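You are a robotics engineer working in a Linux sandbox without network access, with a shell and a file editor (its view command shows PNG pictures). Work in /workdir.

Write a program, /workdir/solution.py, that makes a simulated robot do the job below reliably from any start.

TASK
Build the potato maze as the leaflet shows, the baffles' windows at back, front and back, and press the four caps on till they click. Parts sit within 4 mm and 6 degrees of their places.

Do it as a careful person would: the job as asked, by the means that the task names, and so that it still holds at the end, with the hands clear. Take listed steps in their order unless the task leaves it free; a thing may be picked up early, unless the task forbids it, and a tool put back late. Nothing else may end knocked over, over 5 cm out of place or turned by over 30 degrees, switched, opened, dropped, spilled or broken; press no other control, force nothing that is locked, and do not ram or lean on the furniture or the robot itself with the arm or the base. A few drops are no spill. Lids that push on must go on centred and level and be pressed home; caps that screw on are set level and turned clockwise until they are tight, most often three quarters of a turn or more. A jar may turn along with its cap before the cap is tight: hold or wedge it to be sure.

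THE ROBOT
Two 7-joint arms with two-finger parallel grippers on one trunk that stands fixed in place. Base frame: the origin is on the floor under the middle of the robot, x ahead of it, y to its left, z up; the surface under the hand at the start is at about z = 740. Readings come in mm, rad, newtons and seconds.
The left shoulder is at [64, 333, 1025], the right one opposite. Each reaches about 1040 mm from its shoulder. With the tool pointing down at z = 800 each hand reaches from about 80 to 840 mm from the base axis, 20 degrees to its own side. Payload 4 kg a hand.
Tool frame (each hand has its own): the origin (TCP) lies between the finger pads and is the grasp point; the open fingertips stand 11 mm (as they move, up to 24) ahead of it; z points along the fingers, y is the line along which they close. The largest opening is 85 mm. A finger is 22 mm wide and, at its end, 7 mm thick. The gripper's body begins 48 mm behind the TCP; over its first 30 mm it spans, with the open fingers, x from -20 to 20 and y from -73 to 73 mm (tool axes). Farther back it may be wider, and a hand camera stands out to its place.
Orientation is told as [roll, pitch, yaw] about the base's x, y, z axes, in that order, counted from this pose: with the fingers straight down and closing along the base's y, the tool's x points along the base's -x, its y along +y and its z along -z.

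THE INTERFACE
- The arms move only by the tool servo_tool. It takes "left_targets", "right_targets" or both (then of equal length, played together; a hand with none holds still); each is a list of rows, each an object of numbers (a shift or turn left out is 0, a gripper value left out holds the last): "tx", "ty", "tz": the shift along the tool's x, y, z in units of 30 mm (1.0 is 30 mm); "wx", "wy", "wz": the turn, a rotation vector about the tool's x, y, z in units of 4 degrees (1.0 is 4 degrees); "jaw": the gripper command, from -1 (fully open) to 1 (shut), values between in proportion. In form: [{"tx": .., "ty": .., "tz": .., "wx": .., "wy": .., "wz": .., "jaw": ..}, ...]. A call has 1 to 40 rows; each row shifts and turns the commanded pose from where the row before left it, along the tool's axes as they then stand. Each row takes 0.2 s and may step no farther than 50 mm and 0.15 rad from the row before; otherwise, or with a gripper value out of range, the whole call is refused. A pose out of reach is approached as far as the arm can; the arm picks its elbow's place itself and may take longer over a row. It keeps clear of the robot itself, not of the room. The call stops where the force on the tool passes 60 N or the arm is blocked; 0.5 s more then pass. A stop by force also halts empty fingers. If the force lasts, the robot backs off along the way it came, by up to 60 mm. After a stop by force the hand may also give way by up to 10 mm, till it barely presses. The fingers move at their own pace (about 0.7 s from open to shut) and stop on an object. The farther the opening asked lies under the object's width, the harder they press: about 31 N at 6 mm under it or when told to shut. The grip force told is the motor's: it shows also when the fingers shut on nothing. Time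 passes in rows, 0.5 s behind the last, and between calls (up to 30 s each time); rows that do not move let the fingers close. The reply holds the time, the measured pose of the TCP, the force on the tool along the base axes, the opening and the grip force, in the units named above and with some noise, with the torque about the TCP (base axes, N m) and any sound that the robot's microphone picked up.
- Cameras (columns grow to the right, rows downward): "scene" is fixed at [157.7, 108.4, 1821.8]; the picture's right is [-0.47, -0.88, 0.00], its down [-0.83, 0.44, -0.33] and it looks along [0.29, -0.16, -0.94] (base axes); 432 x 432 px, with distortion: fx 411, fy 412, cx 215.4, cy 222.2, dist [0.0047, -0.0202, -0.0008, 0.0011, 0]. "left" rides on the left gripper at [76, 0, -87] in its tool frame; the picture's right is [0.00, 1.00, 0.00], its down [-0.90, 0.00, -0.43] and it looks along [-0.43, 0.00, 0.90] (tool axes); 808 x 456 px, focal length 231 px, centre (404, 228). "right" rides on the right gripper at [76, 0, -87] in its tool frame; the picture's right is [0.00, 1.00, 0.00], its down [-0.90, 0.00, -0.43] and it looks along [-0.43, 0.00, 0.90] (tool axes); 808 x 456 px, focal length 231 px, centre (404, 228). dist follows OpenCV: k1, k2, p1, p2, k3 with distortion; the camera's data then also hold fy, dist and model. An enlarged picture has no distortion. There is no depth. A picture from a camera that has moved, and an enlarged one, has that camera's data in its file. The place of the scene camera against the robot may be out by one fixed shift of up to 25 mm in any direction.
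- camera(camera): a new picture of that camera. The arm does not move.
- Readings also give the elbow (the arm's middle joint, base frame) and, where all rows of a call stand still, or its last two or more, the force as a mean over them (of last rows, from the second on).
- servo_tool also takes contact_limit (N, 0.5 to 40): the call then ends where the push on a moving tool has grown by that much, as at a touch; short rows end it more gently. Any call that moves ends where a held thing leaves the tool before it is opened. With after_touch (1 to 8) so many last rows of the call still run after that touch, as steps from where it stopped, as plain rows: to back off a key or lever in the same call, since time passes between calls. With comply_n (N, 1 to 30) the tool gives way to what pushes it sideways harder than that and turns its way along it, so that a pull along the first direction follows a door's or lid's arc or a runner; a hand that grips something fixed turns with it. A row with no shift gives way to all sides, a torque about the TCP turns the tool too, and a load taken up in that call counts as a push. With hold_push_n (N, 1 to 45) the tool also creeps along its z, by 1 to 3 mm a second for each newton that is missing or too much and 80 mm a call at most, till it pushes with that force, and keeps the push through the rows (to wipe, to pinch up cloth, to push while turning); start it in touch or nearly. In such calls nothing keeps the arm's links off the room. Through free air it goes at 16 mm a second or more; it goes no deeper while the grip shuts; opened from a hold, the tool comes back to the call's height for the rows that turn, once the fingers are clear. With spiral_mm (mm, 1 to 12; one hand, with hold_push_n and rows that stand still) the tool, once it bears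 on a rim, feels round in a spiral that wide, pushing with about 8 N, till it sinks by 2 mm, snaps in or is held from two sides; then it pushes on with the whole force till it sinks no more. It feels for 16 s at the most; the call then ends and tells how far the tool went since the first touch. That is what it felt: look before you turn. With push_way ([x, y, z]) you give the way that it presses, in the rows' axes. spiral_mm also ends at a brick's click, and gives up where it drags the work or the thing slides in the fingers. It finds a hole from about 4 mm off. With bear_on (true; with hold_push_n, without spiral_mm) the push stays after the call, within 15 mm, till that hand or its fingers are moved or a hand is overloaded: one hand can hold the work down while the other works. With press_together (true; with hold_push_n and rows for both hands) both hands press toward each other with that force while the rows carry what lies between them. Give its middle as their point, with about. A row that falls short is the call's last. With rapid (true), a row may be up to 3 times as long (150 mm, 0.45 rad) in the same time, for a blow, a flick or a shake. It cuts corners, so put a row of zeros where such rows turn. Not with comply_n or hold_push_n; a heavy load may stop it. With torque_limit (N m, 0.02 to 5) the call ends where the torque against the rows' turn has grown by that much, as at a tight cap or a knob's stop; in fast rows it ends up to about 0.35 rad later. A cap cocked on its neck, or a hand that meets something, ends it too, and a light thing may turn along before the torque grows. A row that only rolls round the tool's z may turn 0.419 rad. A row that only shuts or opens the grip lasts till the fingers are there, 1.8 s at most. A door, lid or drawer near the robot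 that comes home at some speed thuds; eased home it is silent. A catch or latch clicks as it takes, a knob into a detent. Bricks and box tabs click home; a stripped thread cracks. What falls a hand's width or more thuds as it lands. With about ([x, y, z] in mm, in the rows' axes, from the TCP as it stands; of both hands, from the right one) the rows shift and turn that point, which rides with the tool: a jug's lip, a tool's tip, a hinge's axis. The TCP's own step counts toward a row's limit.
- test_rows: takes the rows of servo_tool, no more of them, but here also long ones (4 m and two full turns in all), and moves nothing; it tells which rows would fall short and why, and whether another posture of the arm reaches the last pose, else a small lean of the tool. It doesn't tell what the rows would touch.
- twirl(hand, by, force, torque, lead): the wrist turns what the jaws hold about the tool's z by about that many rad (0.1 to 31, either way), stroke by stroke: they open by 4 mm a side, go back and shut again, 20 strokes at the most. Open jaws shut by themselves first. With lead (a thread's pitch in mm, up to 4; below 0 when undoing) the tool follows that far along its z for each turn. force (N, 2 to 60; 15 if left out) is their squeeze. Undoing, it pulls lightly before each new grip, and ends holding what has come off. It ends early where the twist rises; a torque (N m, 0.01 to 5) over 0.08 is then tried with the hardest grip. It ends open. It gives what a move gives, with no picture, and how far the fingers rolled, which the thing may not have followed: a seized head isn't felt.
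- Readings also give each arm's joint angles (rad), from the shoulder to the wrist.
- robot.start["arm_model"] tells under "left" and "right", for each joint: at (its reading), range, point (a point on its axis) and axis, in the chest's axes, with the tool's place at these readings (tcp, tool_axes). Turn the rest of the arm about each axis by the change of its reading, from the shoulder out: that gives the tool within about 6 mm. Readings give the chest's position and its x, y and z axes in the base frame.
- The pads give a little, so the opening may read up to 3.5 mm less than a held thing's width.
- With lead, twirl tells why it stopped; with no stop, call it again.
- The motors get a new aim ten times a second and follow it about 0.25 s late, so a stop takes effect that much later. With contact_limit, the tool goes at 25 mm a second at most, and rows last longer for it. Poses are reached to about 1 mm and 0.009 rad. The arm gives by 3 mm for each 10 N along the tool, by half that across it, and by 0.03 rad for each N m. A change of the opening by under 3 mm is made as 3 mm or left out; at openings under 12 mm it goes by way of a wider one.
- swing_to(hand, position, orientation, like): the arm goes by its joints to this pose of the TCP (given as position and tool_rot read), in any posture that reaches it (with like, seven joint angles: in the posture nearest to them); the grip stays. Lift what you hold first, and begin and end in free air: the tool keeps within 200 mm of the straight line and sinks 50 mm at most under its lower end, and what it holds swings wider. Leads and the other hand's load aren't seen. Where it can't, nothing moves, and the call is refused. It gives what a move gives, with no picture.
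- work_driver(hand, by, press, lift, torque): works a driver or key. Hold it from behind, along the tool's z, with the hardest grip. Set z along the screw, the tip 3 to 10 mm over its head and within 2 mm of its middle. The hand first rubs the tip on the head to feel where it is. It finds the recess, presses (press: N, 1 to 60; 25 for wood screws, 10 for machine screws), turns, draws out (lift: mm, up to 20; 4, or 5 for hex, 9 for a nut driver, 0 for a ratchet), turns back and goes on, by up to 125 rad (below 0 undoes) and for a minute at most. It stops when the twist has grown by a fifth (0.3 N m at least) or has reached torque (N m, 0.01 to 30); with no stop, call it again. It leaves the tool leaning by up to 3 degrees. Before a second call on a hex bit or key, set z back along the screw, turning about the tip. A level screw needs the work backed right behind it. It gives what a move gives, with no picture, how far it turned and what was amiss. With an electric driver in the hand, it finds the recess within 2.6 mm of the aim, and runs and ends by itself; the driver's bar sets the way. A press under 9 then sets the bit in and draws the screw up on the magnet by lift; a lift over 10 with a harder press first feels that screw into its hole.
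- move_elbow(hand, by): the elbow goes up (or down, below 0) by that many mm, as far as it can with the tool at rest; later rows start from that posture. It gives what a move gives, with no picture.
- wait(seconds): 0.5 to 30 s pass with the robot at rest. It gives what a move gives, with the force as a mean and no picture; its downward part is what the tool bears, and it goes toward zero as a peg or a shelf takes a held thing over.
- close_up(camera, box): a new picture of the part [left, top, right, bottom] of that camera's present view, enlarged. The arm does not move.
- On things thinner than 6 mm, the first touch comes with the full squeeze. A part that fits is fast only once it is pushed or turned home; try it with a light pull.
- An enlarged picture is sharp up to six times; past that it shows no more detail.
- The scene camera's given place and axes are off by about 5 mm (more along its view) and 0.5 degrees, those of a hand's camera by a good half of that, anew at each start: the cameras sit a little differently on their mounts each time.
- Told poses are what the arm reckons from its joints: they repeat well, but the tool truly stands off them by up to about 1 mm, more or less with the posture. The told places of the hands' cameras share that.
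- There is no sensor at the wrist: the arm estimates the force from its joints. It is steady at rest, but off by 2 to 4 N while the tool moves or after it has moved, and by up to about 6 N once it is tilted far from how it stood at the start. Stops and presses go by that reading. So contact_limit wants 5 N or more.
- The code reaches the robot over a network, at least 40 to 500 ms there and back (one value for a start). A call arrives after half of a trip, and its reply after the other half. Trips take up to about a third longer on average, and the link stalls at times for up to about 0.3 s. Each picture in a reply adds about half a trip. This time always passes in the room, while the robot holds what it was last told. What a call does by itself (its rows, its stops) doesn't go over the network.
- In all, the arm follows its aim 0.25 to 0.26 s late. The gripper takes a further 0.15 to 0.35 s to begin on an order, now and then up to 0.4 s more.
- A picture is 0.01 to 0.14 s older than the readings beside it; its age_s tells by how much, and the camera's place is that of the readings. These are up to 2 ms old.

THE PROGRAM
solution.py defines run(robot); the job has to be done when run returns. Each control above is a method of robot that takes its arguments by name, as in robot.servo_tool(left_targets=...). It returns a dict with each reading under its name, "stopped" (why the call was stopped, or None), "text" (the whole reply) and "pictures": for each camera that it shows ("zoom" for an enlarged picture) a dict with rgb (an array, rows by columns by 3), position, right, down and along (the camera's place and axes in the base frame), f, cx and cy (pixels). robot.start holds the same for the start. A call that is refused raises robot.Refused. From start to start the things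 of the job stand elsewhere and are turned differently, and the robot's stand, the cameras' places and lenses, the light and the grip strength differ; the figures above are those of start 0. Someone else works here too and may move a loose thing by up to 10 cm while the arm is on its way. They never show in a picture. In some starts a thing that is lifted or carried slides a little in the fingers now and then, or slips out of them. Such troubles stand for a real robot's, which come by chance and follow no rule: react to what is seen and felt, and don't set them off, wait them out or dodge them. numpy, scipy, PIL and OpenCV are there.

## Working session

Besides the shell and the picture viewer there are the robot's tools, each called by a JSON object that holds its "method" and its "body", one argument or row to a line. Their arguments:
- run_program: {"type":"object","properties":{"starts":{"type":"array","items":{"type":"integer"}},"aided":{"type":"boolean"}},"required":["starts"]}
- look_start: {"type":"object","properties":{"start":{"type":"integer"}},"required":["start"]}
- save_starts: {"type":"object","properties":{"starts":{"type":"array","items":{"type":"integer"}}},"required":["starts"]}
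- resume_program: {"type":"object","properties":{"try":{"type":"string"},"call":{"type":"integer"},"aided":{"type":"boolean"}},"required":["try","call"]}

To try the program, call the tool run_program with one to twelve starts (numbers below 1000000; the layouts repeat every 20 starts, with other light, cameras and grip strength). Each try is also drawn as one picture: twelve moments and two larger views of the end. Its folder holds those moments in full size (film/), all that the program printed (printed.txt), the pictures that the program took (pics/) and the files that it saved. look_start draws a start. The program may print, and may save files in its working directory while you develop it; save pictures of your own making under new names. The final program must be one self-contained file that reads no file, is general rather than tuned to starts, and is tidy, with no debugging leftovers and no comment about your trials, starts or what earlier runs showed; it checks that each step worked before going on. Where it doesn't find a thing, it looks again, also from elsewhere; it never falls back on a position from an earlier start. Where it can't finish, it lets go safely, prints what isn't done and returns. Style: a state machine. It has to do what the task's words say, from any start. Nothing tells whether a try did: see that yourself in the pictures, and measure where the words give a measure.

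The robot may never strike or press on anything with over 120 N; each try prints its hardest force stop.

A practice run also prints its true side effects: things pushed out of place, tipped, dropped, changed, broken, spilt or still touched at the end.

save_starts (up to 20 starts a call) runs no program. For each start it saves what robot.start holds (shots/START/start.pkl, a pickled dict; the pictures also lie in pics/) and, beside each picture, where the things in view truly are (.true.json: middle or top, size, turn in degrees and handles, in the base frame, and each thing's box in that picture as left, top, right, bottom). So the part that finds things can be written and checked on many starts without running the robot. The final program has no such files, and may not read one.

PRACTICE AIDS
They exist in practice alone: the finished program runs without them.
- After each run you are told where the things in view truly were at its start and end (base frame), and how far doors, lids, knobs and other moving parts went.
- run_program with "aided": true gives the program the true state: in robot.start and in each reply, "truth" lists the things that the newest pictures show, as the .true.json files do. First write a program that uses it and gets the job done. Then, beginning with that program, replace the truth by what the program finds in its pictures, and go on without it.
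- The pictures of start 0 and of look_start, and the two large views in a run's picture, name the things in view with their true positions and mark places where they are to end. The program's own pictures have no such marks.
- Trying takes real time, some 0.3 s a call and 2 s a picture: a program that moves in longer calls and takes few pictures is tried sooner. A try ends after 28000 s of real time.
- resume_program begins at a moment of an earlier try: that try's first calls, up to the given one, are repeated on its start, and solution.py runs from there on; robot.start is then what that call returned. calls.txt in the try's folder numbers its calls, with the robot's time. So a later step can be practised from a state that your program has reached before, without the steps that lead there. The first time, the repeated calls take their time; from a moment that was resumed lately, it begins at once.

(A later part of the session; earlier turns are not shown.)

```bash
cd /workdir && cat src/g_build.py dev/log.py
```

```text
# ---------------------------------------------------------------- the job

class Grip:
    """How a kind of part is held: the heights above its foot of the pads' contact and of the fingertips,
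    its width, the openings for taking it and for letting it go, and where along it the fingers may lie."""

    def __init__(self, contact, lowest, width, opening, release, spots=(0.0,)):
        self.contact, self.lowest, self.width, self.opening, self.release = contact, lowest, width, opening, release
        self.spots = spots

    def tools(self, yaws, lean):
        """The tool's possible poses in the part's frame."""
        overlap = (self.contact - self.lowest - 11 * np.sin(lean)) / np.cos(lean)
        return [tool_pose([x, 0, self.contact], yaw, lean).moved(z=overlap - finger_reach(self.width))
                for x in self.spots for yaw in yaws]


SHORT_GRIP, LONG_GRIP = Grip(76, 61, 4, 22, 14), Grip(76, 61, 4, 22, 14, spots=(-2.5, 2.5))
GRIPS = {POT: Grip(34, 24, 53, 72, 68), POTATO: Grip(25, 16, 37, 56, 50), BAFFLE: Grip(87, 72, 4, 22, 14),
         POST: Grip(94, 78, 20, 38, 30), LID: Grip(17, 7, 23, 42, 38), CAP: Grip(11, 3.5, 20, 36, 30),
         WINDOW_WALL: SHORT_GRIP, SHORT_WALL: SHORT_GRIP, LONG_WALL: LONG_GRIP, PANE: LONG_GRIP}


class Step:
    """One part, its seat in the maze's frame, how deep it is led into it, and the posts that lead it."""

    def __init__(self, part, place, yaw, depth, guides=()):
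        self.part, self.seat, self.depth, self.guides = part, Frame(place, np.radians(yaw)), depth, guides
        self.grip, self.home = GRIPS[part.shape], (part.holder, part.offset)


def leaflet(bench):
    """The steps in the leaflet's order. A baffle's own x points to its window."""
    window, *baffles, short, pane, long = bench.panels
    posts, post_top = bench.posts, POST_HEIGHT - SOCKET_DEPTH
    return [Step(bench.pot, [RECESS_X, 0, -RECESS_DEPTH], 0, RECESS_DEPTH),
            Step(bench.potato, [RECESS_X, 0, SOIL_HEIGHT - RECESS_DEPTH], 0, POT_HEIGHT - SOIL_HEIGHT),
            *(Step(baffle, [x, 0, -SLOT_DEPTH], yaw, SLOT_DEPTH) for baffle, x, yaw in zip(baffles, SLOTS, (90, -90, 90))),
            *(Step(post, [x, y, -SOCKET_DEPTH], 0, SOCKET_DEPTH) for post, (x, y) in zip(posts, CORNERS)),
            Step(window, [105, 0, 0], 90, post_top, posts[1:3]),
            Step(short, [-105, 0, 0], 90, post_top, posts[::3]),
            Step(long, [0, 50, 0], 0, post_top, posts[:2]),
            Step(pane, [0, -50, 0], 0, post_top, posts[2:]),
            Step(bench.lid, [0, 0, post_top], 0, PIN_HEIGHT, posts),
            *(Step(cap, [x, y, post_top + LID_THICKNESS + 1], 0, PIN_HEIGHT - LID_THICKNESS - 1, [post])
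              for cap, post, (x, y) in zip(bench.caps, posts, CORNERS))]


def turns(symmetry):
    return np.linspace(0, 2 * np.pi, symmetry or 24, endpoint=False)


def window_points(side):
    return np.array([(side * x, y, z) for x in range(7, 38, 3) for y in (-2.1, 2.1) for z in (85, 81)], float)


class Builder:
    """A state machine: each state is a method that returns the next state."""

    def __init__(self, robot):
        self.link = Link(robot)
        self.bench = Bench(self.link)
        self.steps, self.unpressed = leaflet(self.bench), []
        self.hand, self.grasp, self.setbacks, self.clicks = self.bench.hands[0], None, 0, 0

    def run(self):
        state = self.survey
        while state:
            try:
                state = state()
            except Setback as setback:
                print(f"Setback: {setback}.")
                self.setbacks += 1
                state = None if state == self.give_up else self.recover if self.setbacks < 7 else self.give_up
        for step in self.steps:
            print(f"Not done: the {step.part.name} is not in its place.")
        for cap in self.unpressed:
            print(f"Not done: {cap.name} has not clicked.")
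        if not self.steps and not self.unpressed:
            print("The potato maze is built.")

    # ---- helpers

    @property
    def step(self):
        return self.steps[0]

    def holding(self):
        return bool(self.steps) and self.step.part.holder is self.hand and self.hand.width > self.step.grip.width / 2

    def check_hold(self):
        if not self.holding():
            raise Setback(f"the {self.step.part.name} is not in the fingers")

    def rise(self):
        height = self.bench.safe_height(self.hand) - self.hand.aim.place[2]
        if height > 0:
            self.hand.go(self.hand.aim.raised(min(height, 22)), self.hand.aim.raised(height), speed=(50, 150))

    def strain(self, hand, tools, opening, lift):
        """How awkward each tool pose is: for the arm's reach, for the wrist and for the room around the fingers."""
        skin = gripper_skin(opening)
        skins = np.array([np.vstack([tool.at(skin), tool.raised(22).at(skin)]) for tool in tools])
        room = self.bench.clearance(skins, self.step.part)
        cost = 0.5 * np.maximum(0, 15 - room) + 6 * np.maximum(0, 6 - room) + 200 * (room < 0.5)
        for k, tool in enumerate(tools):
            spare, twist, arm = hand.spare_reach(tool.raised(lift)), abs(hand.twist(tool)), hand.arm(tool)
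            cost[k] += 3 * max(0, 35 - spare) + 1000 * max(0, 8 - spare) + 0.5 * max(0, 280 - np.hypot(*arm[:2]))
            cost[k] += 2 * twist ** 2 + 1000 * (twist > WIDEST_TWIST - 1.2 * tool.lean)
        return cost

    def best_seating(self, hand, grasp, seat):
        """The least awkward of the tool poses that put the part into the seat, and its strain."""
        shape = self.step.part.shape
        tools = [seat.moved(yaw=yaw) @ grasp for yaw in turns(1 if shape is BAFFLE else shape.symmetry)]
        cost = self.strain(hand, tools, self.step.grip.release, FREE_AIR - seat.place[2])
        inward = self.bench.base.pose.place - seat.place
        cost += [-0.05 * inward @ turn(tool.yaw)[:, 0] for tool in tools]
        return tools[np.argmin(cost)], cost.min()

    def plan_grasp(self, hands):
        """Chooses the hand, and the tool's pose in the part's frame, that suit both taking and seating it."""
        part, grip, options = self.step.part, self.step.grip, []
        start, seat = part.pose.upright(), self.bench.base.pose @ self.step.seat
        for hand in hands:
            for lean in np.radians([0, 12, 22, 32, 40]):
                grasps = grip.tools(turns(part.shape.symmetry * (2 if part.shape is LID else 1)), lean)
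                costs = self.strain(hand, [start @ grasp for grasp in grasps], grip.opening, FREE_AIR - start.place[2])
                for k in np.argsort(costs)[:4 if part.shape.symmetry else 1]:
                    cost = costs[k] + self.best_seating(hand, grasps[k], seat)[1]
                    options.append((cost + 130 * lean + flat_distance(hand.shoulder, start.place) / 15, hand, grasps[k]))
        _, self.hand, self.grasp = min(options, key=lambda option: option[0])

    def locate_part(self, picture):
        bench, part = self.bench, self.step.part
        lead = part.holder or part
        if not bench.recognise(lead, picture, lead.pose.place, 130):
            return False
        return part is lead or bench.confirm(part, [picture], self.play(part), self.least_fit(part))

    @staticmethod
    def play(part):
        return IN_SOCKET if part.shape is POST else IN_SLOT if part.shape in RACK_ORDER else STANDING

    @staticmethod
    def least_fit(part):
        return {PANE: 0.2, POTATO: 0.35}.get(part.shape, FAIR_FIT)

    def window_side(self, baffle, picture):
        """1 if the baffle's window is where its pose says, -1 if at its other end."""
        light = []
        for side in (1, -1):
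            points = baffle.pose.at(window_points(side))
            points = points[picture.visible(points, self.bench.things)]
            if len(points) < 6:
                raise Setback(f"the window of {baffle.name} is hidden")
            light.append(picture.colours(points).mean())
        if abs(light[0] - light[1]) < 0.2:
            raise Setback(f"the window of {baffle.name} cannot be made out")
        return np.sign(light[0] - light[1])

    def measure_hold(self):
        """Finds how the part lies in the fingers, which hold it true across but let it slide along the pads."""
        hand, part = self.hand, self.step.part
        picture, before = hand.look(part.corners), part.offset
        swivel = 0.02 if part.shape is LID else 0.004
        pivot = Frame(part.pose.at([0, 0, self.step.grip.contact]), hand.pose.yaw)
        support = self.bench.fit(part, [picture], np.array([1.2, 0.5, 1.2, 0.004, 0.012, swivel]), pivot)
        if support < GOOD_FIT:
            near, part.offset = part.offset, before
            if self.bench.fit(part, [picture], np.array([4.0, 0.5, 4.0, 0.004, 0.07, 3 * swivel]), pivot) < support + 0.1:
                part.offset = near
        return picture

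    def top_points(self, things):
        return np.vstack([thing.pose.at(rectangle(0, 0, *(0.9 * (thing.shape.high - thing.shape.low)[:2]),
                                                  thing.shape.high[2] + 0.1, 6.0)[:, :3]) for thing in things])

    def seat(self):
        """The part's seat, moved to where the tops of its posts really are."""
        base, step = self.bench.base, self.step
        if not step.guides:
            return base.pose @ step.seat
        height = step.seat.place[2] + step.depth + SOCKET_DEPTH
        tops = np.array([complex(*post.offset.at([0, 0, height])[:2]) for post in step.guides])
        places = np.array([complex(*CORNERS[self.bench.posts.index(post)]) for post in step.guides])
        yaw = np.angle(np.vdot(places - places.mean(), tops - tops.mean()))
        shift = tops.mean() - places.mean()
        return base.pose @ Frame(step.seat.place + [shift.real, shift.imag, 0], step.seat.yaw + yaw)

    # ---- states

    def survey(self):
        bench = self.bench
        if not bench.things:
            for hand in bench.hands:
                bench.review(Picture(self.link.readings["pictures"][hand.side], hand))
        for thing in bench.kit:
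            if thing not in bench.things:
                bench.find(thing)
        return self.calibrate

    def calibrate(self):
        for hand, thing in zip(self.bench.hands, (self.bench.base, self.bench.lid)):
            if hand not in self.bench.calibrated:
                self.hand = hand
                self.bench.calibrate(hand, thing)
        self.bench.review(self.hand.look())
        return self.choose

    def choose(self):
        self.setbacks = 0
        return self.approach if self.steps else self.press if self.unpressed else self.clear_away

    def approach(self):
        bench, part = self.bench, self.step.part
        self.plan_grasp(bench.hands)
        hand = self.hand
        bench.take_turn(hand)
        above = part.pose.upright() @ self.grasp
        above = above.raised(bench.safe_height(hand) - above.place[2])
        aside = turn(part.pose.yaw)[:, 1] * (60 if part.shape in RACK_ORDER else 0)
        hand.travel(hand.within_reach(above.shifted(-aside)), bench.safe_height(hand), self.step.grip.opening)
        self.first_look = hand.look(np.vstack([(part.holder or part).corners, part.corners]), margin=25)
        before = part.pose
        if not self.locate_part(self.first_look):
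            raise Setback(f"the {part.name} is not where it was")
        if part.shape is BAFFLE and self.window_side(part, self.first_look) < 0:
            part.pose = part.pose.moved(yaw=np.pi)
        if flat_distance(before.place, part.pose.place) > 12:
            bench.review(hand.look())
            return self.approach
        return self.take

    def take(self):
        hand, part, grip = self.hand, self.step.part, self.step.grip
        self.plan_grasp([hand])
        hover = part.shape.high[2] - grip.lowest + 10
        hand.travel((part.pose.upright() @ self.grasp).raised(hover), self.bench.safe_height(hand))
        picture = hand.look(part.corners, margin=15)
        if not self.bench.confirm(part, [picture], self.play(part), self.least_fit(part)):
            raise Setback(f"the {part.name} has gone from under the hand")
        self.bench.confirm(part, [self.first_look, picture], self.play(part), self.least_fit(part))
        tool = part.pose.upright() @ self.grasp
        hand.go(tool.raised(hover - 6), tool, contact_limit=9)
        hand.jaws(0)
        if abs(hand.width - grip.width) > 3:
            raise Setback(f"the fingers have not closed on the {part.name}")
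        self.step.home = part.holder, part.offset
        part.holder, part.offset = hand, Frame(hand.pose.local(part.pose.place) * [1, 0, 1], self.grasp.axes.T)
        self.rise()
        self.check_hold()
        self.measure_hold()
        return self.align

    def align(self):
        bench, hand, step = self.bench, self.hand, self.step
        tool, _ = self.best_seating(hand, step.part.offset.inverse(), self.seat())
        if step.guides:
            points = self.top_points(step.guides)
        else:
            points = bench.base.pose.at(BASE.edges[::4, :3]) + 0.1 * UP
        before = bench.base.pose
        picture = bench.view(hand, tool.raised(bench.safe_height(hand) - tool.place[2]), points)
        self.check_hold()
        if not bench.recognise(bench.base, picture, before.place, 130):
            bench.find(bench.base, hand)
            raise Setback("the maze was not where it had been")
        if np.linalg.norm(bench.base.pose.at(BASE.corners) - before.at(BASE.corners), axis=1).max() > 15:
            return self.align
        for post in step.guides:
            bench.confirm(post, [picture], IN_SOCKET)
        return self.insert

    def insert(self):
        bench, hand, step = self.bench, self.hand, self.step
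        tool, _ = self.best_seating(hand, step.part.offset.inverse(), self.seat())
        hand.travel(tool.raised(step.depth + 12), bench.safe_height(hand))
        self.check_hold()
        picture = self.measure_hold()
        if not step.guides:
            bench.confirm(bench.base, [picture], STANDING / 3, GOOD_FIT)
        tool, _ = self.best_seating(hand, step.part.offset.inverse(), self.seat())
        hand.go(tool.raised(step.depth + 3), contact_limit=8)
        tool = tool.shifted(0.7 * (hand.aim.place - hand.pose.place) * [1, 1, 0])
        hand.move([tool.raised(max(step.depth - 5, 4)), tool.raised(3), tool.raised(-4)], (8, 25, 10), contact_limit=7)
        if hand.pose.place[2] - tool.place[2] > max(2.5, step.depth - 4):
            down = (hand.pose.axes.T @ -UP).tolist()
            hand.servo([{"tx": 0.0}] * 3, hold_push_n=10, spiral_mm=3, push_way=down)
            hand.forget_aim()
        height = hand.pose.place[2] - tool.place[2]
        if 2.5 < height < step.depth - 2:
            hand.move([hand.aim.raised(-height - 4)], 15, contact_limit=12)
        self.check_hold()
        if abs(hand.pose.place[2] - tool.place[2]) > 2.5:
            raise Setback(f"the {step.part.name} has not gone into its seat")
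        return self.let_go

    def let_go(self):
        bench, hand, step = self.bench, self.hand, self.step
        part, seat = step.part, self.seat()
        hand.jaws(step.grip.release)
        part.pass_to(bench.base)
        part.pose = Frame(seat.place, seat.yaw + (part.pose.yaw - seat.yaw) * (part.shape.symmetry == 0))
        self.rise()
        return self.inspect

    def inspect(self):
        bench, hand, part = self.bench, self.hand, self.step.part
        points = self.top_points([part])
        if part.shape is BAFFLE:
            points = part.pose.at(np.vstack([window_points(1), window_points(-1)])[::2] * [1, 1, 0.9])
        picture = bench.view(hand, hand.aim, points)
        bench.confirm(bench.base, [picture], STANDING / 2, GOOD_FIT)
        if not bench.confirm(part, [picture], self.play(part), 0.7 * self.least_fit(part)):
            raise Setback(f"the {part.name} is not to be seen in its seat")
        if part.shape is CAP:
            self.unpressed.append(part)
        self.steps.pop(0)
        return self.choose

    def press(self):
        bench, cap = self.bench, self.unpressed[0]
        self.hand = hand = min(bench.hands, key=lambda each: flat_distance(each.shoulder, cap.pose.place))
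        bench.take_turn(hand)
        bearing = heading(cap.pose.place - hand.shoulder)
        yaw = bearing + np.clip(wrap(heading(bench.base.pose.place - cap.pose.place) - bearing), -2.0, 2.0)
        hand.jaws(0)
        picture = bench.view(hand, tool_pose([*cap.pose.place[:2], bench.safe_height(hand) + 20], yaw), self.top_points([cap]))
        if not bench.confirm(cap, [picture], STANDING):
            bench.find(bench.base, hand)
            raise Setback(f"{cap.name} is not where it was put")
        tool, clicks = tool_pose(cap.pose.at([0, 0, CAP_HEIGHT + finger_reach(0)]), yaw), self.link.clicks
        hand.travel(tool.raised(6), bench.safe_height(hand))
        idle = hand.reading("contact_force")
        for depth in range(2, 21, 2):
            stopped = hand.servo([{"tz": (8 if depth == 2 else 2) / 60}] * 2 + [{"tz": 0.0}] * 2)
            if stopped or self.link.clicks > clicks or np.linalg.norm(hand.reading("contact_force") - idle) > 49:
                break
        hand.aim = tool.raised(-depth)
        self.rise()
        if self.link.clicks == clicks:
            raise Setback(f"{cap.name} has not clicked")
        self.unpressed.pop(0)
        return self.choose

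    def clear_away(self):
        for hand in self.bench.hands:
            self.bench.park(hand)

    def recover(self):
        bench, hand = self.bench, self.hand
        if self.holding():
            self.rise()
            return self.align
        part = self.step.part if self.steps else None
        if part and part.holder is hand:
            part.holder, part.offset = self.step.home
        elif part and hand.width < self.step.grip.release - 4:
            hand.jaws(self.step.grip.opening)
        self.rise()
        if len(bench.calibrated) < 2:
            return self.survey
        if not part:
            return self.press if self.unpressed else self.clear_away
        if part.holder is bench.base:
            return self.inspect
        bench.find(part.holder or part)
        return self.approach

    def give_up(self):
        if self.holding():
            self.rise()
            holder, offset = self.step.home
            tool = (holder.pose @ offset if holder else offset) @ self.step.part.offset.inverse()
            self.hand.travel(tool.raised(25), self.bench.safe_height(self.hand))
            self.hand.move([tool.raised(-5)], 12, contact_limit=7)
            self.hand.jaws(self.step.grip.release)
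            self.step.part.pass_to(None)
        self.rise()
        return self.clear_away()


def run(robot):
    Builder(robot).run()


# ======== development logging (not part of the final program)
import json as _json, time as _time, traceback as _tb
np.set_printoptions(precision=2, suppress=True, linewidth=220)
_S = dict(n=0, truth={}, B=None, log=None, stop=None)
def _w(*a):
    _S['log'].write(' '.join(str(x) for x in a) + '\n'); _S['log'].flush()
def _f(F): return f"{F.place}{np.degrees(Rotation.from_matrix(F.axes).as_euler('xyz'))}"
def _dump(F): return None if F is None else [F.place.tolist(), F.axes.tolist()]
_call0 = Link.call
def _call(self, tool, **a):
    r = _call0(self, tool, **a); _S['n'] += 1
    if tool == 'servo_tool':
        side = 'left' if 'left_targets' in a else 'right'
        o = {k: v for k, v in a.items() if 'targets' not in k}
        heard = [l for l in r['text'].splitlines() if 'heard' in l]
        _w(f"  #{_S['n']} t{r['clock']:.0f} {side[0]} {len(a[side + '_targets'])}r {o or ''} p{np.array(r[side + '_position'])} F{np.array(r[side + '_contact_force'])} w{r[side + '_gripper_width']} q{np.array(r[side + '_joint angles'])}", r['stopped'] or '', heard or '')
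    if r.get('truth'):
        T = r['truth']; T = T.get('things', T) if isinstance(T, dict) else T
        _S['last_truth'] = T
        if tool != 'servo_tool':
            _S['tf'].write(_json.dumps([_S['n'], T]) + '\n'); _S['tf'].flush()
    return r
Link.call = _call
_pic0 = Picture.__init__
def _pic(self, data, hand):
    _pic0(self, data, hand); self.n = _S['n']; b = _S['B'].bench
    _S['pf'].write(_json.dumps(dict(n=self.n, side=hand.side, mount=hand.mount.tolist(), width=hand.width, tool=_dump(hand.pose),
        things=[(t.name, getattr(t.holder, 'name', getattr(t.holder, 'side', None)), _dump(t.offset)) for t in b.kit])) + '\n'); _S['pf'].flush()
Picture.__init__ = _pic
_TN = {BASE: 'maze base', POT: 'clay pot', POTATO: 'seed potato', LID: 'maze lid', CAP: 'post cap', POST: 'corner post', BAFFLE: 'black baffle',
       WINDOW_WALL: 'window wall', SHORT_WALL: 'short wall', LONG_WALL: 'long wall', PANE: 'clear pane'}
def _vs(thing):
    c = thing.pose.at((thing.shape.low + thing.shape.high) / 2)
    T = [t for t in _S.get('last_truth', []) if t['name'] == _TN.get(thing.shape)]
    if not T: return ''
    t = min(T, key=lambda t: np.linalg.norm(c - t['centre']))
    dy = np.degrees(wrap(thing.pose.yaw - np.radians(t['yaw']), 2 * np.pi / thing.shape.symmetry)) if thing.shape.symmetry else 0
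    return f"TRUTH d{np.round(c - t['centre'], 1)} dyaw {dy:.1f} tilt {t['tilt']}"
_fit0 = fit
def fit(thing, pictures, spread, others=(), pivot=None):
    before = thing.pose; ref = pivot or before
    s = _fit0(thing, pictures, spread, others, pivot)
    d = ref.inverse() @ thing.pose @ before.inverse() @ ref
    _w(f"    fit {thing.name} {[p.n for p in pictures]} s{spread[0]:.1f} -> {s:.2f} d{_f(d)}", _vs(thing), pictures[0].hand.mount * [1, 1, 1, 1e3, 1e3, 1e3] if len(spread) > 6 else '')
    return s
_search0 = search
def search(things, picture, centre, radius, yaws, count=3):
    r = _search0(things, picture, centre, radius, yaws, count)
    _w(f"    search {things[0].name} [{picture.n}] r{radius}", [(round(s, 2), *np.round(p.place[:2]).tolist(), round(np.degrees(p.yaw))) for s, p in r]); return r
def _state(name):
    f0 = getattr(Builder, name)
    def f(self):
        _w(f"== {name} {self.steps[0].part.name if self.steps else ''} #{_S['n']} t{self.link.readings['clock']:.0f} real{_time.time() - _S['t0']:.0f}")
        try: return f0(self)
        except Setback as e:
            _w('!! SETBACK', e); print(f"[#{_S['n']} {name}]", end=' '); raise
    setattr(Builder, name, f)
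for _n in [n for n in 'survey calibrate approach take align insert let_go inspect press clear_away recover give_up retrieve review finish'.split() if hasattr(Builder, n)]: _state(_n)
_plan0 = Builder.plan_grasp
def _plan(self, *a):
    _plan0(self, *a); t = self.step.part.pose.upright() @ self.grasp
    _w(f"    plan {self.hand.side} lean {np.degrees(self.grasp.lean):.0f} twist {np.degrees(self.hand.twist(t)):.0f} spare {self.hand.spare_reach(t):.0f}")
Builder.plan_grasp = _plan
def run(robot):
    _S.update(log=open('log.txt', 'w'), pf=open('pics.jsonl', 'w'), tf=open('truth.jsonl', 'w'), t0=_time.time(), n=0)
    if robot.start.get('truth'):
        T = robot.start['truth']; _S['last_truth'] = T.get('things', T) if isinstance(T, dict) else T
    _S['B'] = Builder(robot)
    try: _S['B'].run()
    except Exception:
        _w(_tb.format_exc()); raise
    print(f"calls {_S['n']} clock {_S['B'].link.readings['clock']:.0f} real {_time.time() - _S['t0']:.0f}")
```

```bash
cd /workdir && ls runs/013_start34 runs/013_start34/film && grep -v "^    " runs/013_start34/log.txt | cut -c1-230 | head -50; echo; grep -v "^    " runs/013_start27/log.txt | cut -c1-230 | head -120
```

```text
runs/013_start34:
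calls.txt
film
film.png
log.txt
pics
pics.jsonl
printed.txt
solution.py
truth.jsonl

runs/013_start34/film:
00_0s.png
01_14s.png
02_27s.png
03_37s.png
04_43s.png
05_50s.png
06_67s.png
07_73s.png
08_78s.png
09_85s.png
10_97s.png
11_98s.png
== survey pot #0 t0 real0
== calibrate pot #0 t0 real7
  #1 t14 r 36r  p[ 407.7 -511.1 1022.3] F[ 8.6 20.5 -5.5] w85.2 q[-0.14  0.24  0.39  1.68 -0.04  1.25 -0.61]  
  #2 t16 r 1r  p[ 407.7 -511.3 1022.3] F[16.4 37.6 -8.6] w85.2 q[-0.14  0.23  0.39  1.69 -0.04  1.24 -0.61]  
!! SETBACK the right hand did not get where it should: it fell short
== recover pot #2 t16 real12
== survey pot #2 t16 real12
== calibrate pot #2 t16 real12
  #3 t20 l 13r  p[607.1 175.5 940.4] F[ 1.3 -0.1 -0.5] w85.2 q[ 0.42  0.7   0.29  1.2  -0.2   1.26 -1.91]  
  #5 t23 l 11r  p[474.8 239.5 999.7] F[ 0.7 -0.3  0.2] w85.2 q[ 0.26  0.32  0.06  1.63 -0.02  1.2  -0.87]  
  #7 t27 l 12r  p[505.7 246.2 925.1] F[ 0.2 -0.4  0.1] w85.2 q[ 0.05  0.47 -0.19  1.66  0.1   1.02  0.25]  
  #9 t31 l 11r  p[490.3 270.  960.7] F[ 0.3 -0.8  0.7] w85.2 q[-0.18  0.42 -0.46  1.66  0.2   1.11  1.3 ]  
  #11 t37 l 24r  p[ 403.   521.8 1025.4] F[ 1.  -3.1 -1. ] w85.2 q[-0.35  0.22  0.2   1.67 -0.04  1.25 -0.64]  
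  #12 t42 r 15r  p[ 682.5 -106.5  992.1] F[ 0.2 -1.1 -0.9] w85.2 q[ 0.42  0.88  0.33  0.69 -0.31  1.53 -1.98]  
!! SETBACK the right hand did not get where it should: it fell short
== recover pot #12 t42 real26
== survey pot #12 t42 real26
== calibrate pot #12 t42 real26
  #13 t43 r 2r  p[644.4 -63.4 939.7] F[-1.8 -0.8 -0.7] w85.2 q[ 0.54  0.91  0.33  0.8  -0.26  1.47 -1.97]  
  #15 t46 r 11r  p[ 641.2  -46.9 1000.8] F[ 0.4 -0.9 -1. ] w85.2 q[ 0.49  0.91  0.14  0.57 -0.11  1.66 -0.98]  
  #17 t50 r 12r  p[ 631.5 -151.3  925. ] F[-1.  -0.5 -0.4] w85.2 q[ 0.26  0.79 -0.08  1.07  0.07  1.29  0.29]  
  #19 t54 r 11r  p[ 701.8 -167.1  959.1] F[ 0.3 -1.  -0.1] w85.2 q[ 0.18  0.99 -0.29  0.56  0.24  1.61  1.41]  
== approach pot #21 t54 real35
  #22 t62 r 25r  p[ 406.3 -510.9 1022.7] F[ 9.  18.7 -5.7] w85.2 q[-0.17  0.23  0.36  1.68 -0.04  1.25 -0.62]  
  #23 t62 r 1r  p[ 406.9 -511.3 1022.4] F[ 15.2  36.3 -11.4] w85.2 q[-0.17  0.23  0.36  1.69 -0.04  1.24 -0.62]  
!! SETBACK the right hand did not get where it should: it fell short
== recover pot #23 t62 real38
  #24 t67 r 16r  p[ 490.8   -7.5 1068.6] F[ 0.2 -1.6 -2. ] w85.2 q[ 0.61  0.49 -0.03  1.15 -0.01  1.42 -1.52]  
!! SETBACK the right hand did not get where it should: it fell short
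== recover pot #24 t67 real40
  #25 t68 r 2r  p[ 445.2   22.  1019.8] F[ 1.6 -1.  -1.2] w85.2 q[ 0.71  0.53 -0.06  1.23  0.03  1.38 -1.55]  
  #27 t73 r 16r  p[ 402.2 -510.  1020.8] F[-2.1 23.2 -6.4] w85.2 q[-0.17  0.21  0.36  1.72 -0.04  1.21 -0.64]  
  #28 t74 r 1r  p[ 402.9 -510.5 1020. ] F[ -5.8  44.3 -12.7] w85.2 q[-0.16  0.21  0.37  1.72 -0.04  1.2  -0.64]  
!! SETBACK the right hand did not get where it should: it fell short
== recover pot #28 t74 real45
  #29 t78 r 16r  p[ 469.8   -3.6 1068.5] F[ 0.  -2.7 -0.5] w85.2 q[ 0.61  0.48 -0.04  1.15 -0.04  1.46 -1.48]  
!! SETBACK the right hand did not get where it should: it fell short
== recover pot #29 t78 real47
  #30 t80 r 2r  p[ 444.6   21.8 1019.5] F[-0.1 -2.2  0.3] w85.2 q[ 0.72  0.53 -0.04  1.23  0.02  1.38 -1.54]  
== approach pot #31 t80 real49
  #32 t85 r 16r  p[ 401.2 -510.8 1023.6] F[-1.3 23.3 -6.3] w85.2 q[-0.15  0.2   0.38  1.72 -0.04  1.21 -0.64]  
  #33 t86 r 1r  p[ 403.3 -511.4 1022.7] F[-9.2 45.9 -9.2] w85.2 q[-0.15  0.2   0.39  1.73 -0.04  1.19 -0.64]  
!! SETBACK the right hand did not get where it should: it fell short
== recover pot #33 t86 real52
  #34 t90 r 16r  p[ 468.9   -0.7 1075.4] F[-0.3 -0.5 -0.2] w85.2 q[ 0.61  0.49 -0.02  1.13 -0.07  1.48 -1.46]  
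!! SETBACK the right hand did not get where it should: it fell short
== recover pot #34 t90 real54
  #35 t92 r 2r  p[ 444.    24.4 1018.7] F[-0.7  0.  -0.5] w85.2 q[ 0.73  0.53 -0.02  1.23  0.01  1.38 -1.54]  
== approach pot #36 t92 real56
  #37 t97 r 16r  p[ 403.9 -510.8 1021. ] F[-2.8 24.8 -6. ] w85.2 q[-0.13  0.21  0.4   1.72 -0.05  1.21 -0.63]  

== survey pot #0 t0 real0
  #1 t14 r 36r  p[ 402.1 -521.9 1025.9] F[-0.4  2.4 -0.8] w85.2 q[-0.59  0.23 -0.1   1.66  0.02  1.26 -0.71]  
  #2 t22 l 34r  p[ 436.8   45.3 1021.6] F[ 0.9 -0.1  1. ] w85.2 q[ 0.7   0.41  0.09  1.42 -0.04  1.31 -1.5 ]  
  #4 t28 l 14r  p[ 401.   522.9 1025.3] F[ 0.6 -0.5  0.5] w85.2 q[-0.13  0.23  0.49  1.68 -0.11  1.25 -0.56]  
  #5 t34 r 23r  p[ 476.6 -350.5 1019.4] F[ 0.  -0.1 -0.5] w85.2 q[-0.53  0.36 -0.67  1.59  0.23  1.26  1.35]  
  #7 t41 r 23r  p[ 402.4 -522.8 1024.8] F[ 1.2  1.5 -0.5] w85.2 q[-0.59  0.23 -0.1   1.67  0.02  1.24 -0.7 ]  
  #8 t44 l 8r  p[ 476.6  309.3 1019.9] F[ 0.9  0.4 -0.5] w85.2 q[ 0.32  0.29  0.37  1.61 -0.11  1.26 -1.45]  
  #10 t48 l 8r  p[ 401.7  522.5 1025.1] F[ 1.6 -0.4  1.2] w85.2 q[-0.14  0.23  0.47  1.68 -0.11  1.25 -0.56]  
  #11 t54 r 26r  p[ 502.8 -165.7 1018.7] F[-0.7  0.5 -1.1] w85.2 q[-0.13  0.54 -0.81  1.4   0.39  1.38  1.22]  
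  #13 t63 r 31r  p[ 491.5 -411.2 1018.8] F[ 0.6  1.6 -0.6] w85.2 q[-0.17  0.34  0.02  1.54 -0.    1.27 -1.55]  
  #15 t68 r 7r  p[ 401.1 -522.8 1024.5] F[-0.3  1.4  0.2] w85.2 q[-0.5   0.22  0.02  1.68 -0.01  1.24 -0.68]  
  #16 t73 l 19r  p[ 436.7  615.1 1020.6] F[ 0.4 -0.5 -0.3] w85.2 q[-0.56  0.41  0.14  1.42 -0.06  1.31  1.61]  
!! SETBACK the post stand is nowhere to be seen
== recover pot #17 t73 real49
== survey pot #17 t73 real49
  #18 t79 l 17r  p[ 435.8   45.  1019.4] F[ 1.5  0.1 -1.8] w85.2 q[ 1.09  0.46  0.69  1.44 -0.29  1.34 -1.28]  
  #20 t86 l 14r  p[ 402.4  522.2 1025. ] F[ 0.3 -1.4  0.5] w85.2 q[ 0.22  0.3   0.98  1.69 -0.26  1.28 -0.39]  
  #21 t91 r 23r  p[ 476.5 -349.7 1019.9] F[-0.7  0.2 -0.7] w85.2 q[-0.44  0.33 -0.54  1.59  0.18  1.26  1.4 ]  
  #23 t98 r 23r  p[ 401.7 -522.2 1024.3] F[ 0.9  2.9 -1.5] w85.2 q[-0.47  0.23  0.06  1.67 -0.01  1.24 -0.67]  
  #24 t101 l 8r  p[ 475.4  309.8 1020.4] F[ 0.6  0.6 -0.4] w85.2 q[ 0.75  0.38  1.    1.63 -0.33  1.31 -1.21]  
  #26 t106 l 8r  p[ 402.1  522.2 1025. ] F[ 0.7 -2.1 -0.8] w85.2 q[ 0.24  0.3   0.99  1.7  -0.26  1.28 -0.39]  
  #27 t112 r 26r  p[ 503.1 -165.5 1019.6] F[-1.4  1.  -2.5] w85.2 q[-0.07  0.5  -0.69  1.4   0.32  1.35  1.28]  
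  #29 t121 r 31r  p[ 491.3 -411.2 1019.7] F[-0.7  1.4 -1.7] w85.2 q[-0.07  0.33  0.16  1.54 -0.05  1.26 -1.5 ]  
== calibrate pot #30 t121 real81
  #31 t126 r 7r  p[ 400.4 -522.1 1024.9] F[-0.7  1.4 -0.7] w85.2 q[-0.39  0.22  0.16  1.68 -0.04  1.24 -0.64]  
  #32 t130 l 15r  p[483.6  16.8 939.6] F[ 1.1 -0.5 -1.4] w85.2 q[ 1.08  0.69  0.81  1.39 -0.5   1.27 -1.65]  
  #34 t134 l 11r  p[ 382.1  124.5 1000.2] F[ 1.1 -1.8 -1.2] w85.2 q[ 1.07  0.24  0.62  1.77 -0.14  1.17 -0.71]  
  #36 t138 l 12r  p[413.2 119.5 924.1] F[ 0.8 -0.7  1.5] w85.2 q[ 0.8   0.39  0.35  1.82 -0.15  0.97  0.51]  
  #38 t142 l 11r  p[407.7 147.2 959.3] F[ 0.6 -1.1 -1.3] w85.2 q[ 0.59  0.29  0.14  1.81 -0.04  1.04  1.55]  
  #40 t148 l 24r  p[ 409.    18.9 1019.8] F[ 1.8 -0.4 -0.6] w85.2 q[ 1.17  0.44  0.68  1.46 -0.28  1.33 -1.29]  
!! SETBACK the left camera's views of the base do not agree
== recover pot #41 t148 real98
== survey pot #41 t148 real98
== calibrate pot #41 t148 real98
  #42 t152 l 7r  p[484.    2.4 939.5] F[-0.1 -1.1  0.8] w85.2 q[ 1.07  0.7   0.77  1.35 -0.49  1.28 -1.68]  
  #44 t156 l 11r  p[384.8 111.8 999.7] F[ 0.8 -1.3 -0.7] w85.2 q[ 1.04  0.26  0.58  1.75 -0.15  1.17 -0.71]  
  #46 t160 l 12r  p[416.4 106.2 924.6] F[0.4 1.2 0.6] w85.2 q[ 0.78  0.41  0.31  1.78 -0.14  0.98  0.49]  
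  #48 t164 l 11r  p[410.7 133.9 960.3] F[ 1.3  0.  -0.9] w85.2 q[ 0.58  0.3   0.09  1.78 -0.03  1.04  1.53]  
  #50 t172 l 27r  p[ 401.6  522.2 1025.8] F[-0.4 -0.7 -0.8] w85.2 q[ 0.15  0.28  0.87  1.69 -0.23  1.28 -0.43]  
  #51 t175 r 12r  p[ 523.  -167.1  940. ] F[-0.9  0.1 -1.5] w85.2 q[ 0.36  0.52  0.04  1.51 -0.03  1.11 -2.1 ]  
  #53 t179 r 11r  p[ 556.3 -138.9  999.7] F[-0.1  0.  -1.1] w85.2 q[ 0.24  0.58 -0.23  1.23  0.13  1.35 -1.15]  
  #55 t183 r 12r  p[ 497.9 -253.8  925.3] F[ 1.2  1.8 -1.4] w85.2 q[-0.18  0.5  -0.53  1.69  0.29  1.03  0.08]  
  #57 t187 r 11r  p[ 622.6 -271.7  960.3] F[-0.8  1.4 -0.3] w85.2 q[-0.24  0.79 -0.73  1.14  0.5   1.39  1.18]  
== approach pot #59 t187 real123
  #60 t192 r 10r  p[ 354.8 -151.9  918.5] F[ 1.7  0.4 -0.4] w72.5 q[ 0.03  0.32 -0.65  2.01  0.25  0.89 -0.02]  
== take pot #61 t192 real127
  #62 t194 r 1r  p[ 356.7 -152.1  918.7] F[-0.3  0.3 -0.1] w72.5 q[ 0.02  0.33 -0.65  2.    0.25  0.89 -0.02]  
  #63 t199 r 5r {'contact_limit': 9} p[ 356.9 -152.4  812. ] F[-0.8  0.5  0.1] w72.0 q[ 0.17  0.54 -0.5   2.15  0.48  0.56 -0.23]  
  #65 t202 r 2r {'contact_limit': 9} p[ 357.2 -152.5  789.3] F[-0.3  1.   2.1] w72.5 q[ 0.21  0.59 -0.44  2.17  0.53  0.48 -0.28]  
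  #66 t204 r 1r  p[ 357.  -152.5  789.2] F[-0.5  0.9  2.2] w52.5 q[ 0.22  0.59 -0.43  2.17  0.53  0.48 -0.28]  
  #67 t207 r 12r  p[ 356.5 -152.6  937.2] F[-1.2 -0.1 -3.5] w52.5 q[-0.    0.29 -0.67  1.97  0.23  0.95  0.01]  
== align pot #68 t207 real145
  #69 t211 r 8r  p[424.8  56.6 933.9] F[-0.4  0.4 -1.5] w52.5 q[ 0.55  0.66 -0.48  1.36  0.31  1.19 -0.76]  
== insert pot #70 t211 real150
  #71 t213 r 1r  p[395.2  73.5 934.4] F[ 0.5  1.2 -1.9] w52.5 q[ 0.61  0.65 -0.47  1.39  0.31  1.17 -0.83]  
  #72 t218 r 5r {'contact_limit': 9} p[395.1  73.2 819.3] F[ 0.3  1.  -0.1] w52.5 q[ 0.63  0.79 -0.43  1.53  0.39  0.9  -0.9 ]  
  #74 t220 r 1r {'contact_limit': 8} p[395.5  73.3 809.8] F[ 0.2  0.  -0.2] w52.5 q[ 0.63  0.81 -0.42  1.54  0.4   0.87 -0.9 ]  
  #75 t223 r 9r {'contact_limit': 7} p[394.9  73.5 803.2] F[-0.4  1.2 -0.1] w52.5 q[ 0.64  0.82 -0.41  1.54  0.4   0.86 -0.91] stopped in row 9 (right hand): the force on the tool changed by as much as was asked; the commanded pos
  #76 t241 r 3r {'hold_push_n': 10, 'spiral_mm': 3, 'push_way': [-0.006999942833473392, -0.001999949666899683, 0.9999735001497081]} p[391.6  73.8 802.2] F[ 3.  -4.9  6.3] w52.0 q[ 0.67  0.81 -0.38  1.55  0.38  0.85 -0.9 ]  
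== let_go pot #76 t241 real201
  #77 t243 r 1r  p[391.5  73.7 802.2] F[-0.4  0.7 -1.5] w68.0 q[ 0.67  0.81 -0.38  1.55  0.38  0.85 -0.9 ]  
  #78 t246 r 11r  p[388.2  75.7 913.6] F[ 0.5  2.6 -1.3] w68.5 q[ 0.64  0.66 -0.43  1.43  0.3   1.11 -0.83]  
Traceback (most recent call last):
  File "solution.py", line 1252, in run
  File "solution.py", line 866, in run
  File "solution.py", line 1237, in f
  File "solution.py", line 1101, in let_go
  File "solution.py", line 894, in rise
  File "solution.py", line 610, in go
  File "solution.py", line 590, in move
  File "solution.py", line 553, in path
ValueError: operands could not be broadcast together with remapped shapes [original->remapped]: (2,)  and requested shape (1,)
```

View /workdir/runs/013_start34/film.png

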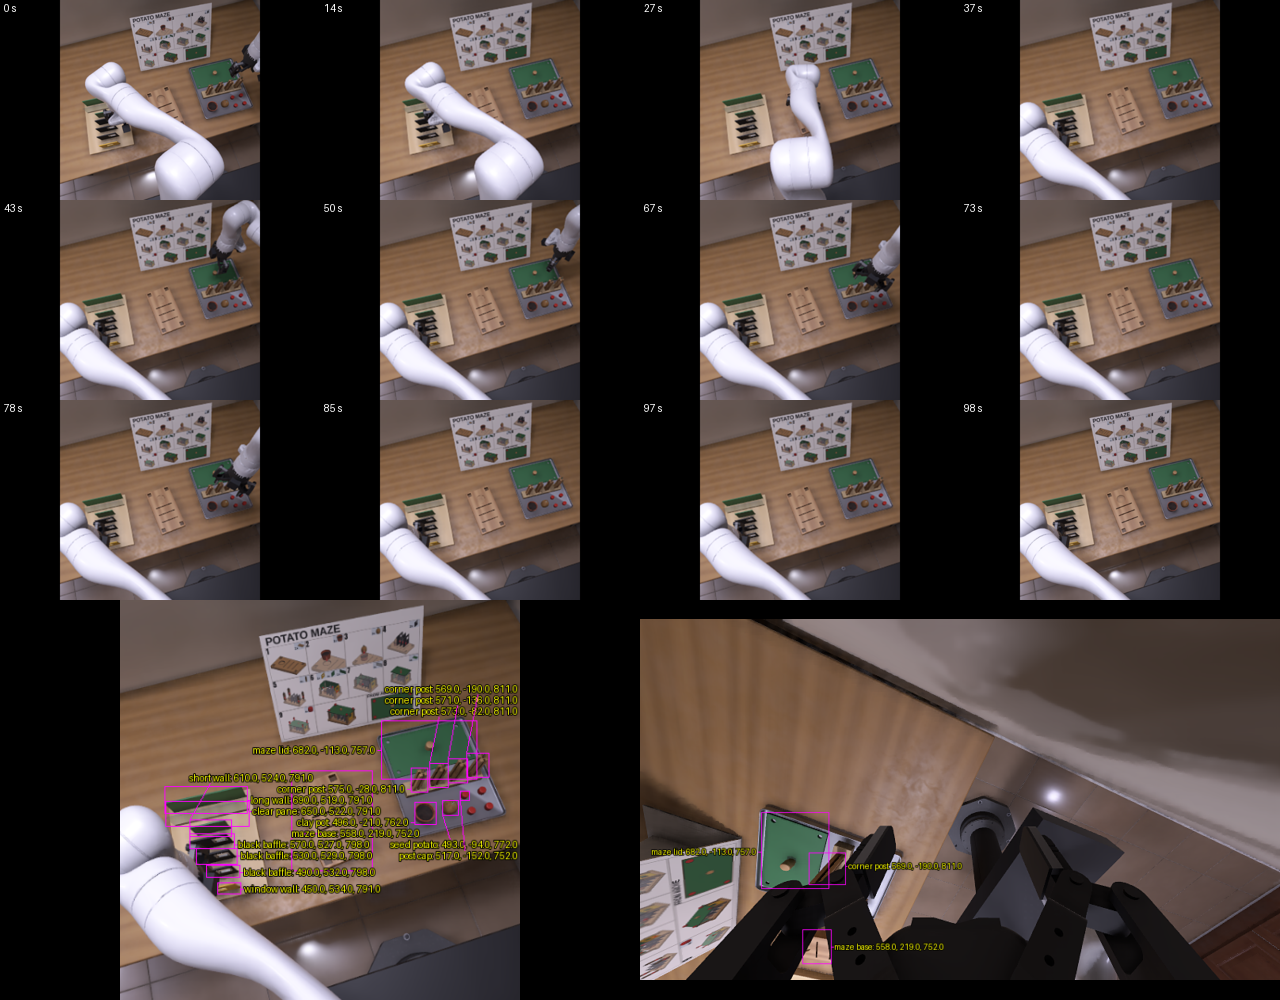

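```bash
cd /workdir && sed -n '/== approach pot #59/,$p' runs/013_start27/log.txt | grep "^    " | cut -c1-200; grep -n "s3.0 \|s1.0 " runs/013_start27/log.txt | grep "\[.*,.*,.*\]" | cut -c1-260
```

```text
    plan right lean 0 twist 13 spare 383
    fit pot [61] s1.5 -> 0.89 d[ 1.67 -0.76 -0.02][0. 0. 0.] TRUTH d[-0.2  0.6  1. ] dyaw 0.0 tilt 0 
    plan right lean 0 twist 14 spare 382
    fit pot [64] s1.5 -> 0.67 d[-0.02  0.08  0.11][0. 0. 0.] TRUTH d[-0.2  0.7  1.1] dyaw 0.0 tilt 0 
    fit pot [61, 64] s1.5 -> 0.83 d[0.14 0.03 0.09][0. 0. 0.] TRUTH d[-0.1  0.7  1.2] dyaw 0.0 tilt 0 
    fit pot [68] s1.2 -> 0.95 d[1.34 0.07 2.13][0.06 0.5  0.  ] TRUTH d[0.4 0.3 2.3] dyaw 0.0 tilt 0 
    fit base [70] s1.5 -> 0.77 d[0.88 0.98 0.19][ 0.    0.   -0.11] TRUTH d[1.2 1.2 0.7] dyaw 0.4 tilt 0 
    fit pot [73] s1.2 -> 0.96 d[0.11 0.39 0.54][-0.   -0.12  0.  ] TRUTH d[0.4 0.1 3. ] dyaw 0.0 tilt 0 
    fit base [73] s0.5 -> 0.46 d[-0.46  0.1   0.01][ 0.    0.   -0.04] TRUTH d[0.7 1.4 0.8] dyaw 0.4 tilt 0 
    try: _S['B'].run()
         ~~~~~~~~~~~^^
    state = state()
    try: return f0(self)
                ~~^^^^^^
    self.rise()
    ~~~~~~~~~^^
    self.hand.go(self.hand.aim.raised(min(height, 22)), self.hand.aim.raised(height), speed=(50, 150))
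    ~~~~~~~~~~~~^^^^^^^^^^^^^^^^^^^^^^^^^^^^^^^^^^^^^^^^^^^^^^^^^^^^^^^^^^^^^^^^^^^^^^^^^^^^^^^^^^^^^^
    stopped = self.move(legs, speed, **options)
    poses, origin = self.path(stops, speed), self.aim.place
                    ~~~~~~~~~^^^^^^^^^^^^^^
    for stop, pace in zip(stops, np.broadcast_to(speed, len(stops))):
                                 ~~~~~~~~~~~~~~~^^^^^^^^^^^^^^^^^^^
    return _broadcast_to(array, shape, subok=subok, readonly=True)
    it = np.nditer(
        (array,), flags=['multi_index', 'refs_ok', 'zerosize_ok'] + extras,
        op_flags=['readonly'], itershape=shape, order='C')
311:    fit base [33, 35, 37, 39] s3.0 -> 0.49 d[ 5.47 -1.19  0.  ][ 0.    0.   -0.06] TRUTH d[ 2.6 11.6 -3.1] dyaw 0.4 tilt 0 [ 0.25 -2.19  3.85  1.46  0.87  0.26]
312:    fit base [33, 35, 37, 39] s1.0 -> 0.49 d[ 0.01 -0.03  0.  ][ 0.  0. -0.] TRUTH d[ 2.6 11.5 -3.1] dyaw 0.4 tilt 0 [ 0.25 -2.23  3.94  1.55  0.85  0.21]
342:    fit base [43, 45, 47, 49] s3.0 -> 0.94 d[0.85 0.91 0.  ][0.   0.   0.09] TRUTH d[0.1 0.4 0.6] dyaw 0.5 tilt 0 [-0.19 -0.51  0.56  2.59  2.92 -0.75]
343:    fit base [43, 45, 47, 49] s1.0 -> 0.94 d[0.01 0.   0.  ][0.   0.   0.01] TRUTH d[0.1 0.4 0.6] dyaw 0.5 tilt 0 [-0.24 -0.48  0.58  2.73  3.1  -0.82]
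349:    fit lid [52, 54, 56, 58] s3.0 -> 0.97 d[ 0.7  -2.05  0.  ][ 0.    0.   -0.05] TRUTH d[0.8 1.2 3.9] dyaw -0.1 tilt 0 [-2.3  -1.    4.38 -2.   -1.48 -2.8 ]
350:    fit lid [52, 54, 56, 58] s1.0 -> 0.97 d[ 0.01 -0.01 -0.  ][0.   0.   0.01] TRUTH d[0.8 1.2 3.9] dyaw -0.1 tilt 0 [-2.32 -1.05  4.43 -2.09 -1.41 -2.93]
```

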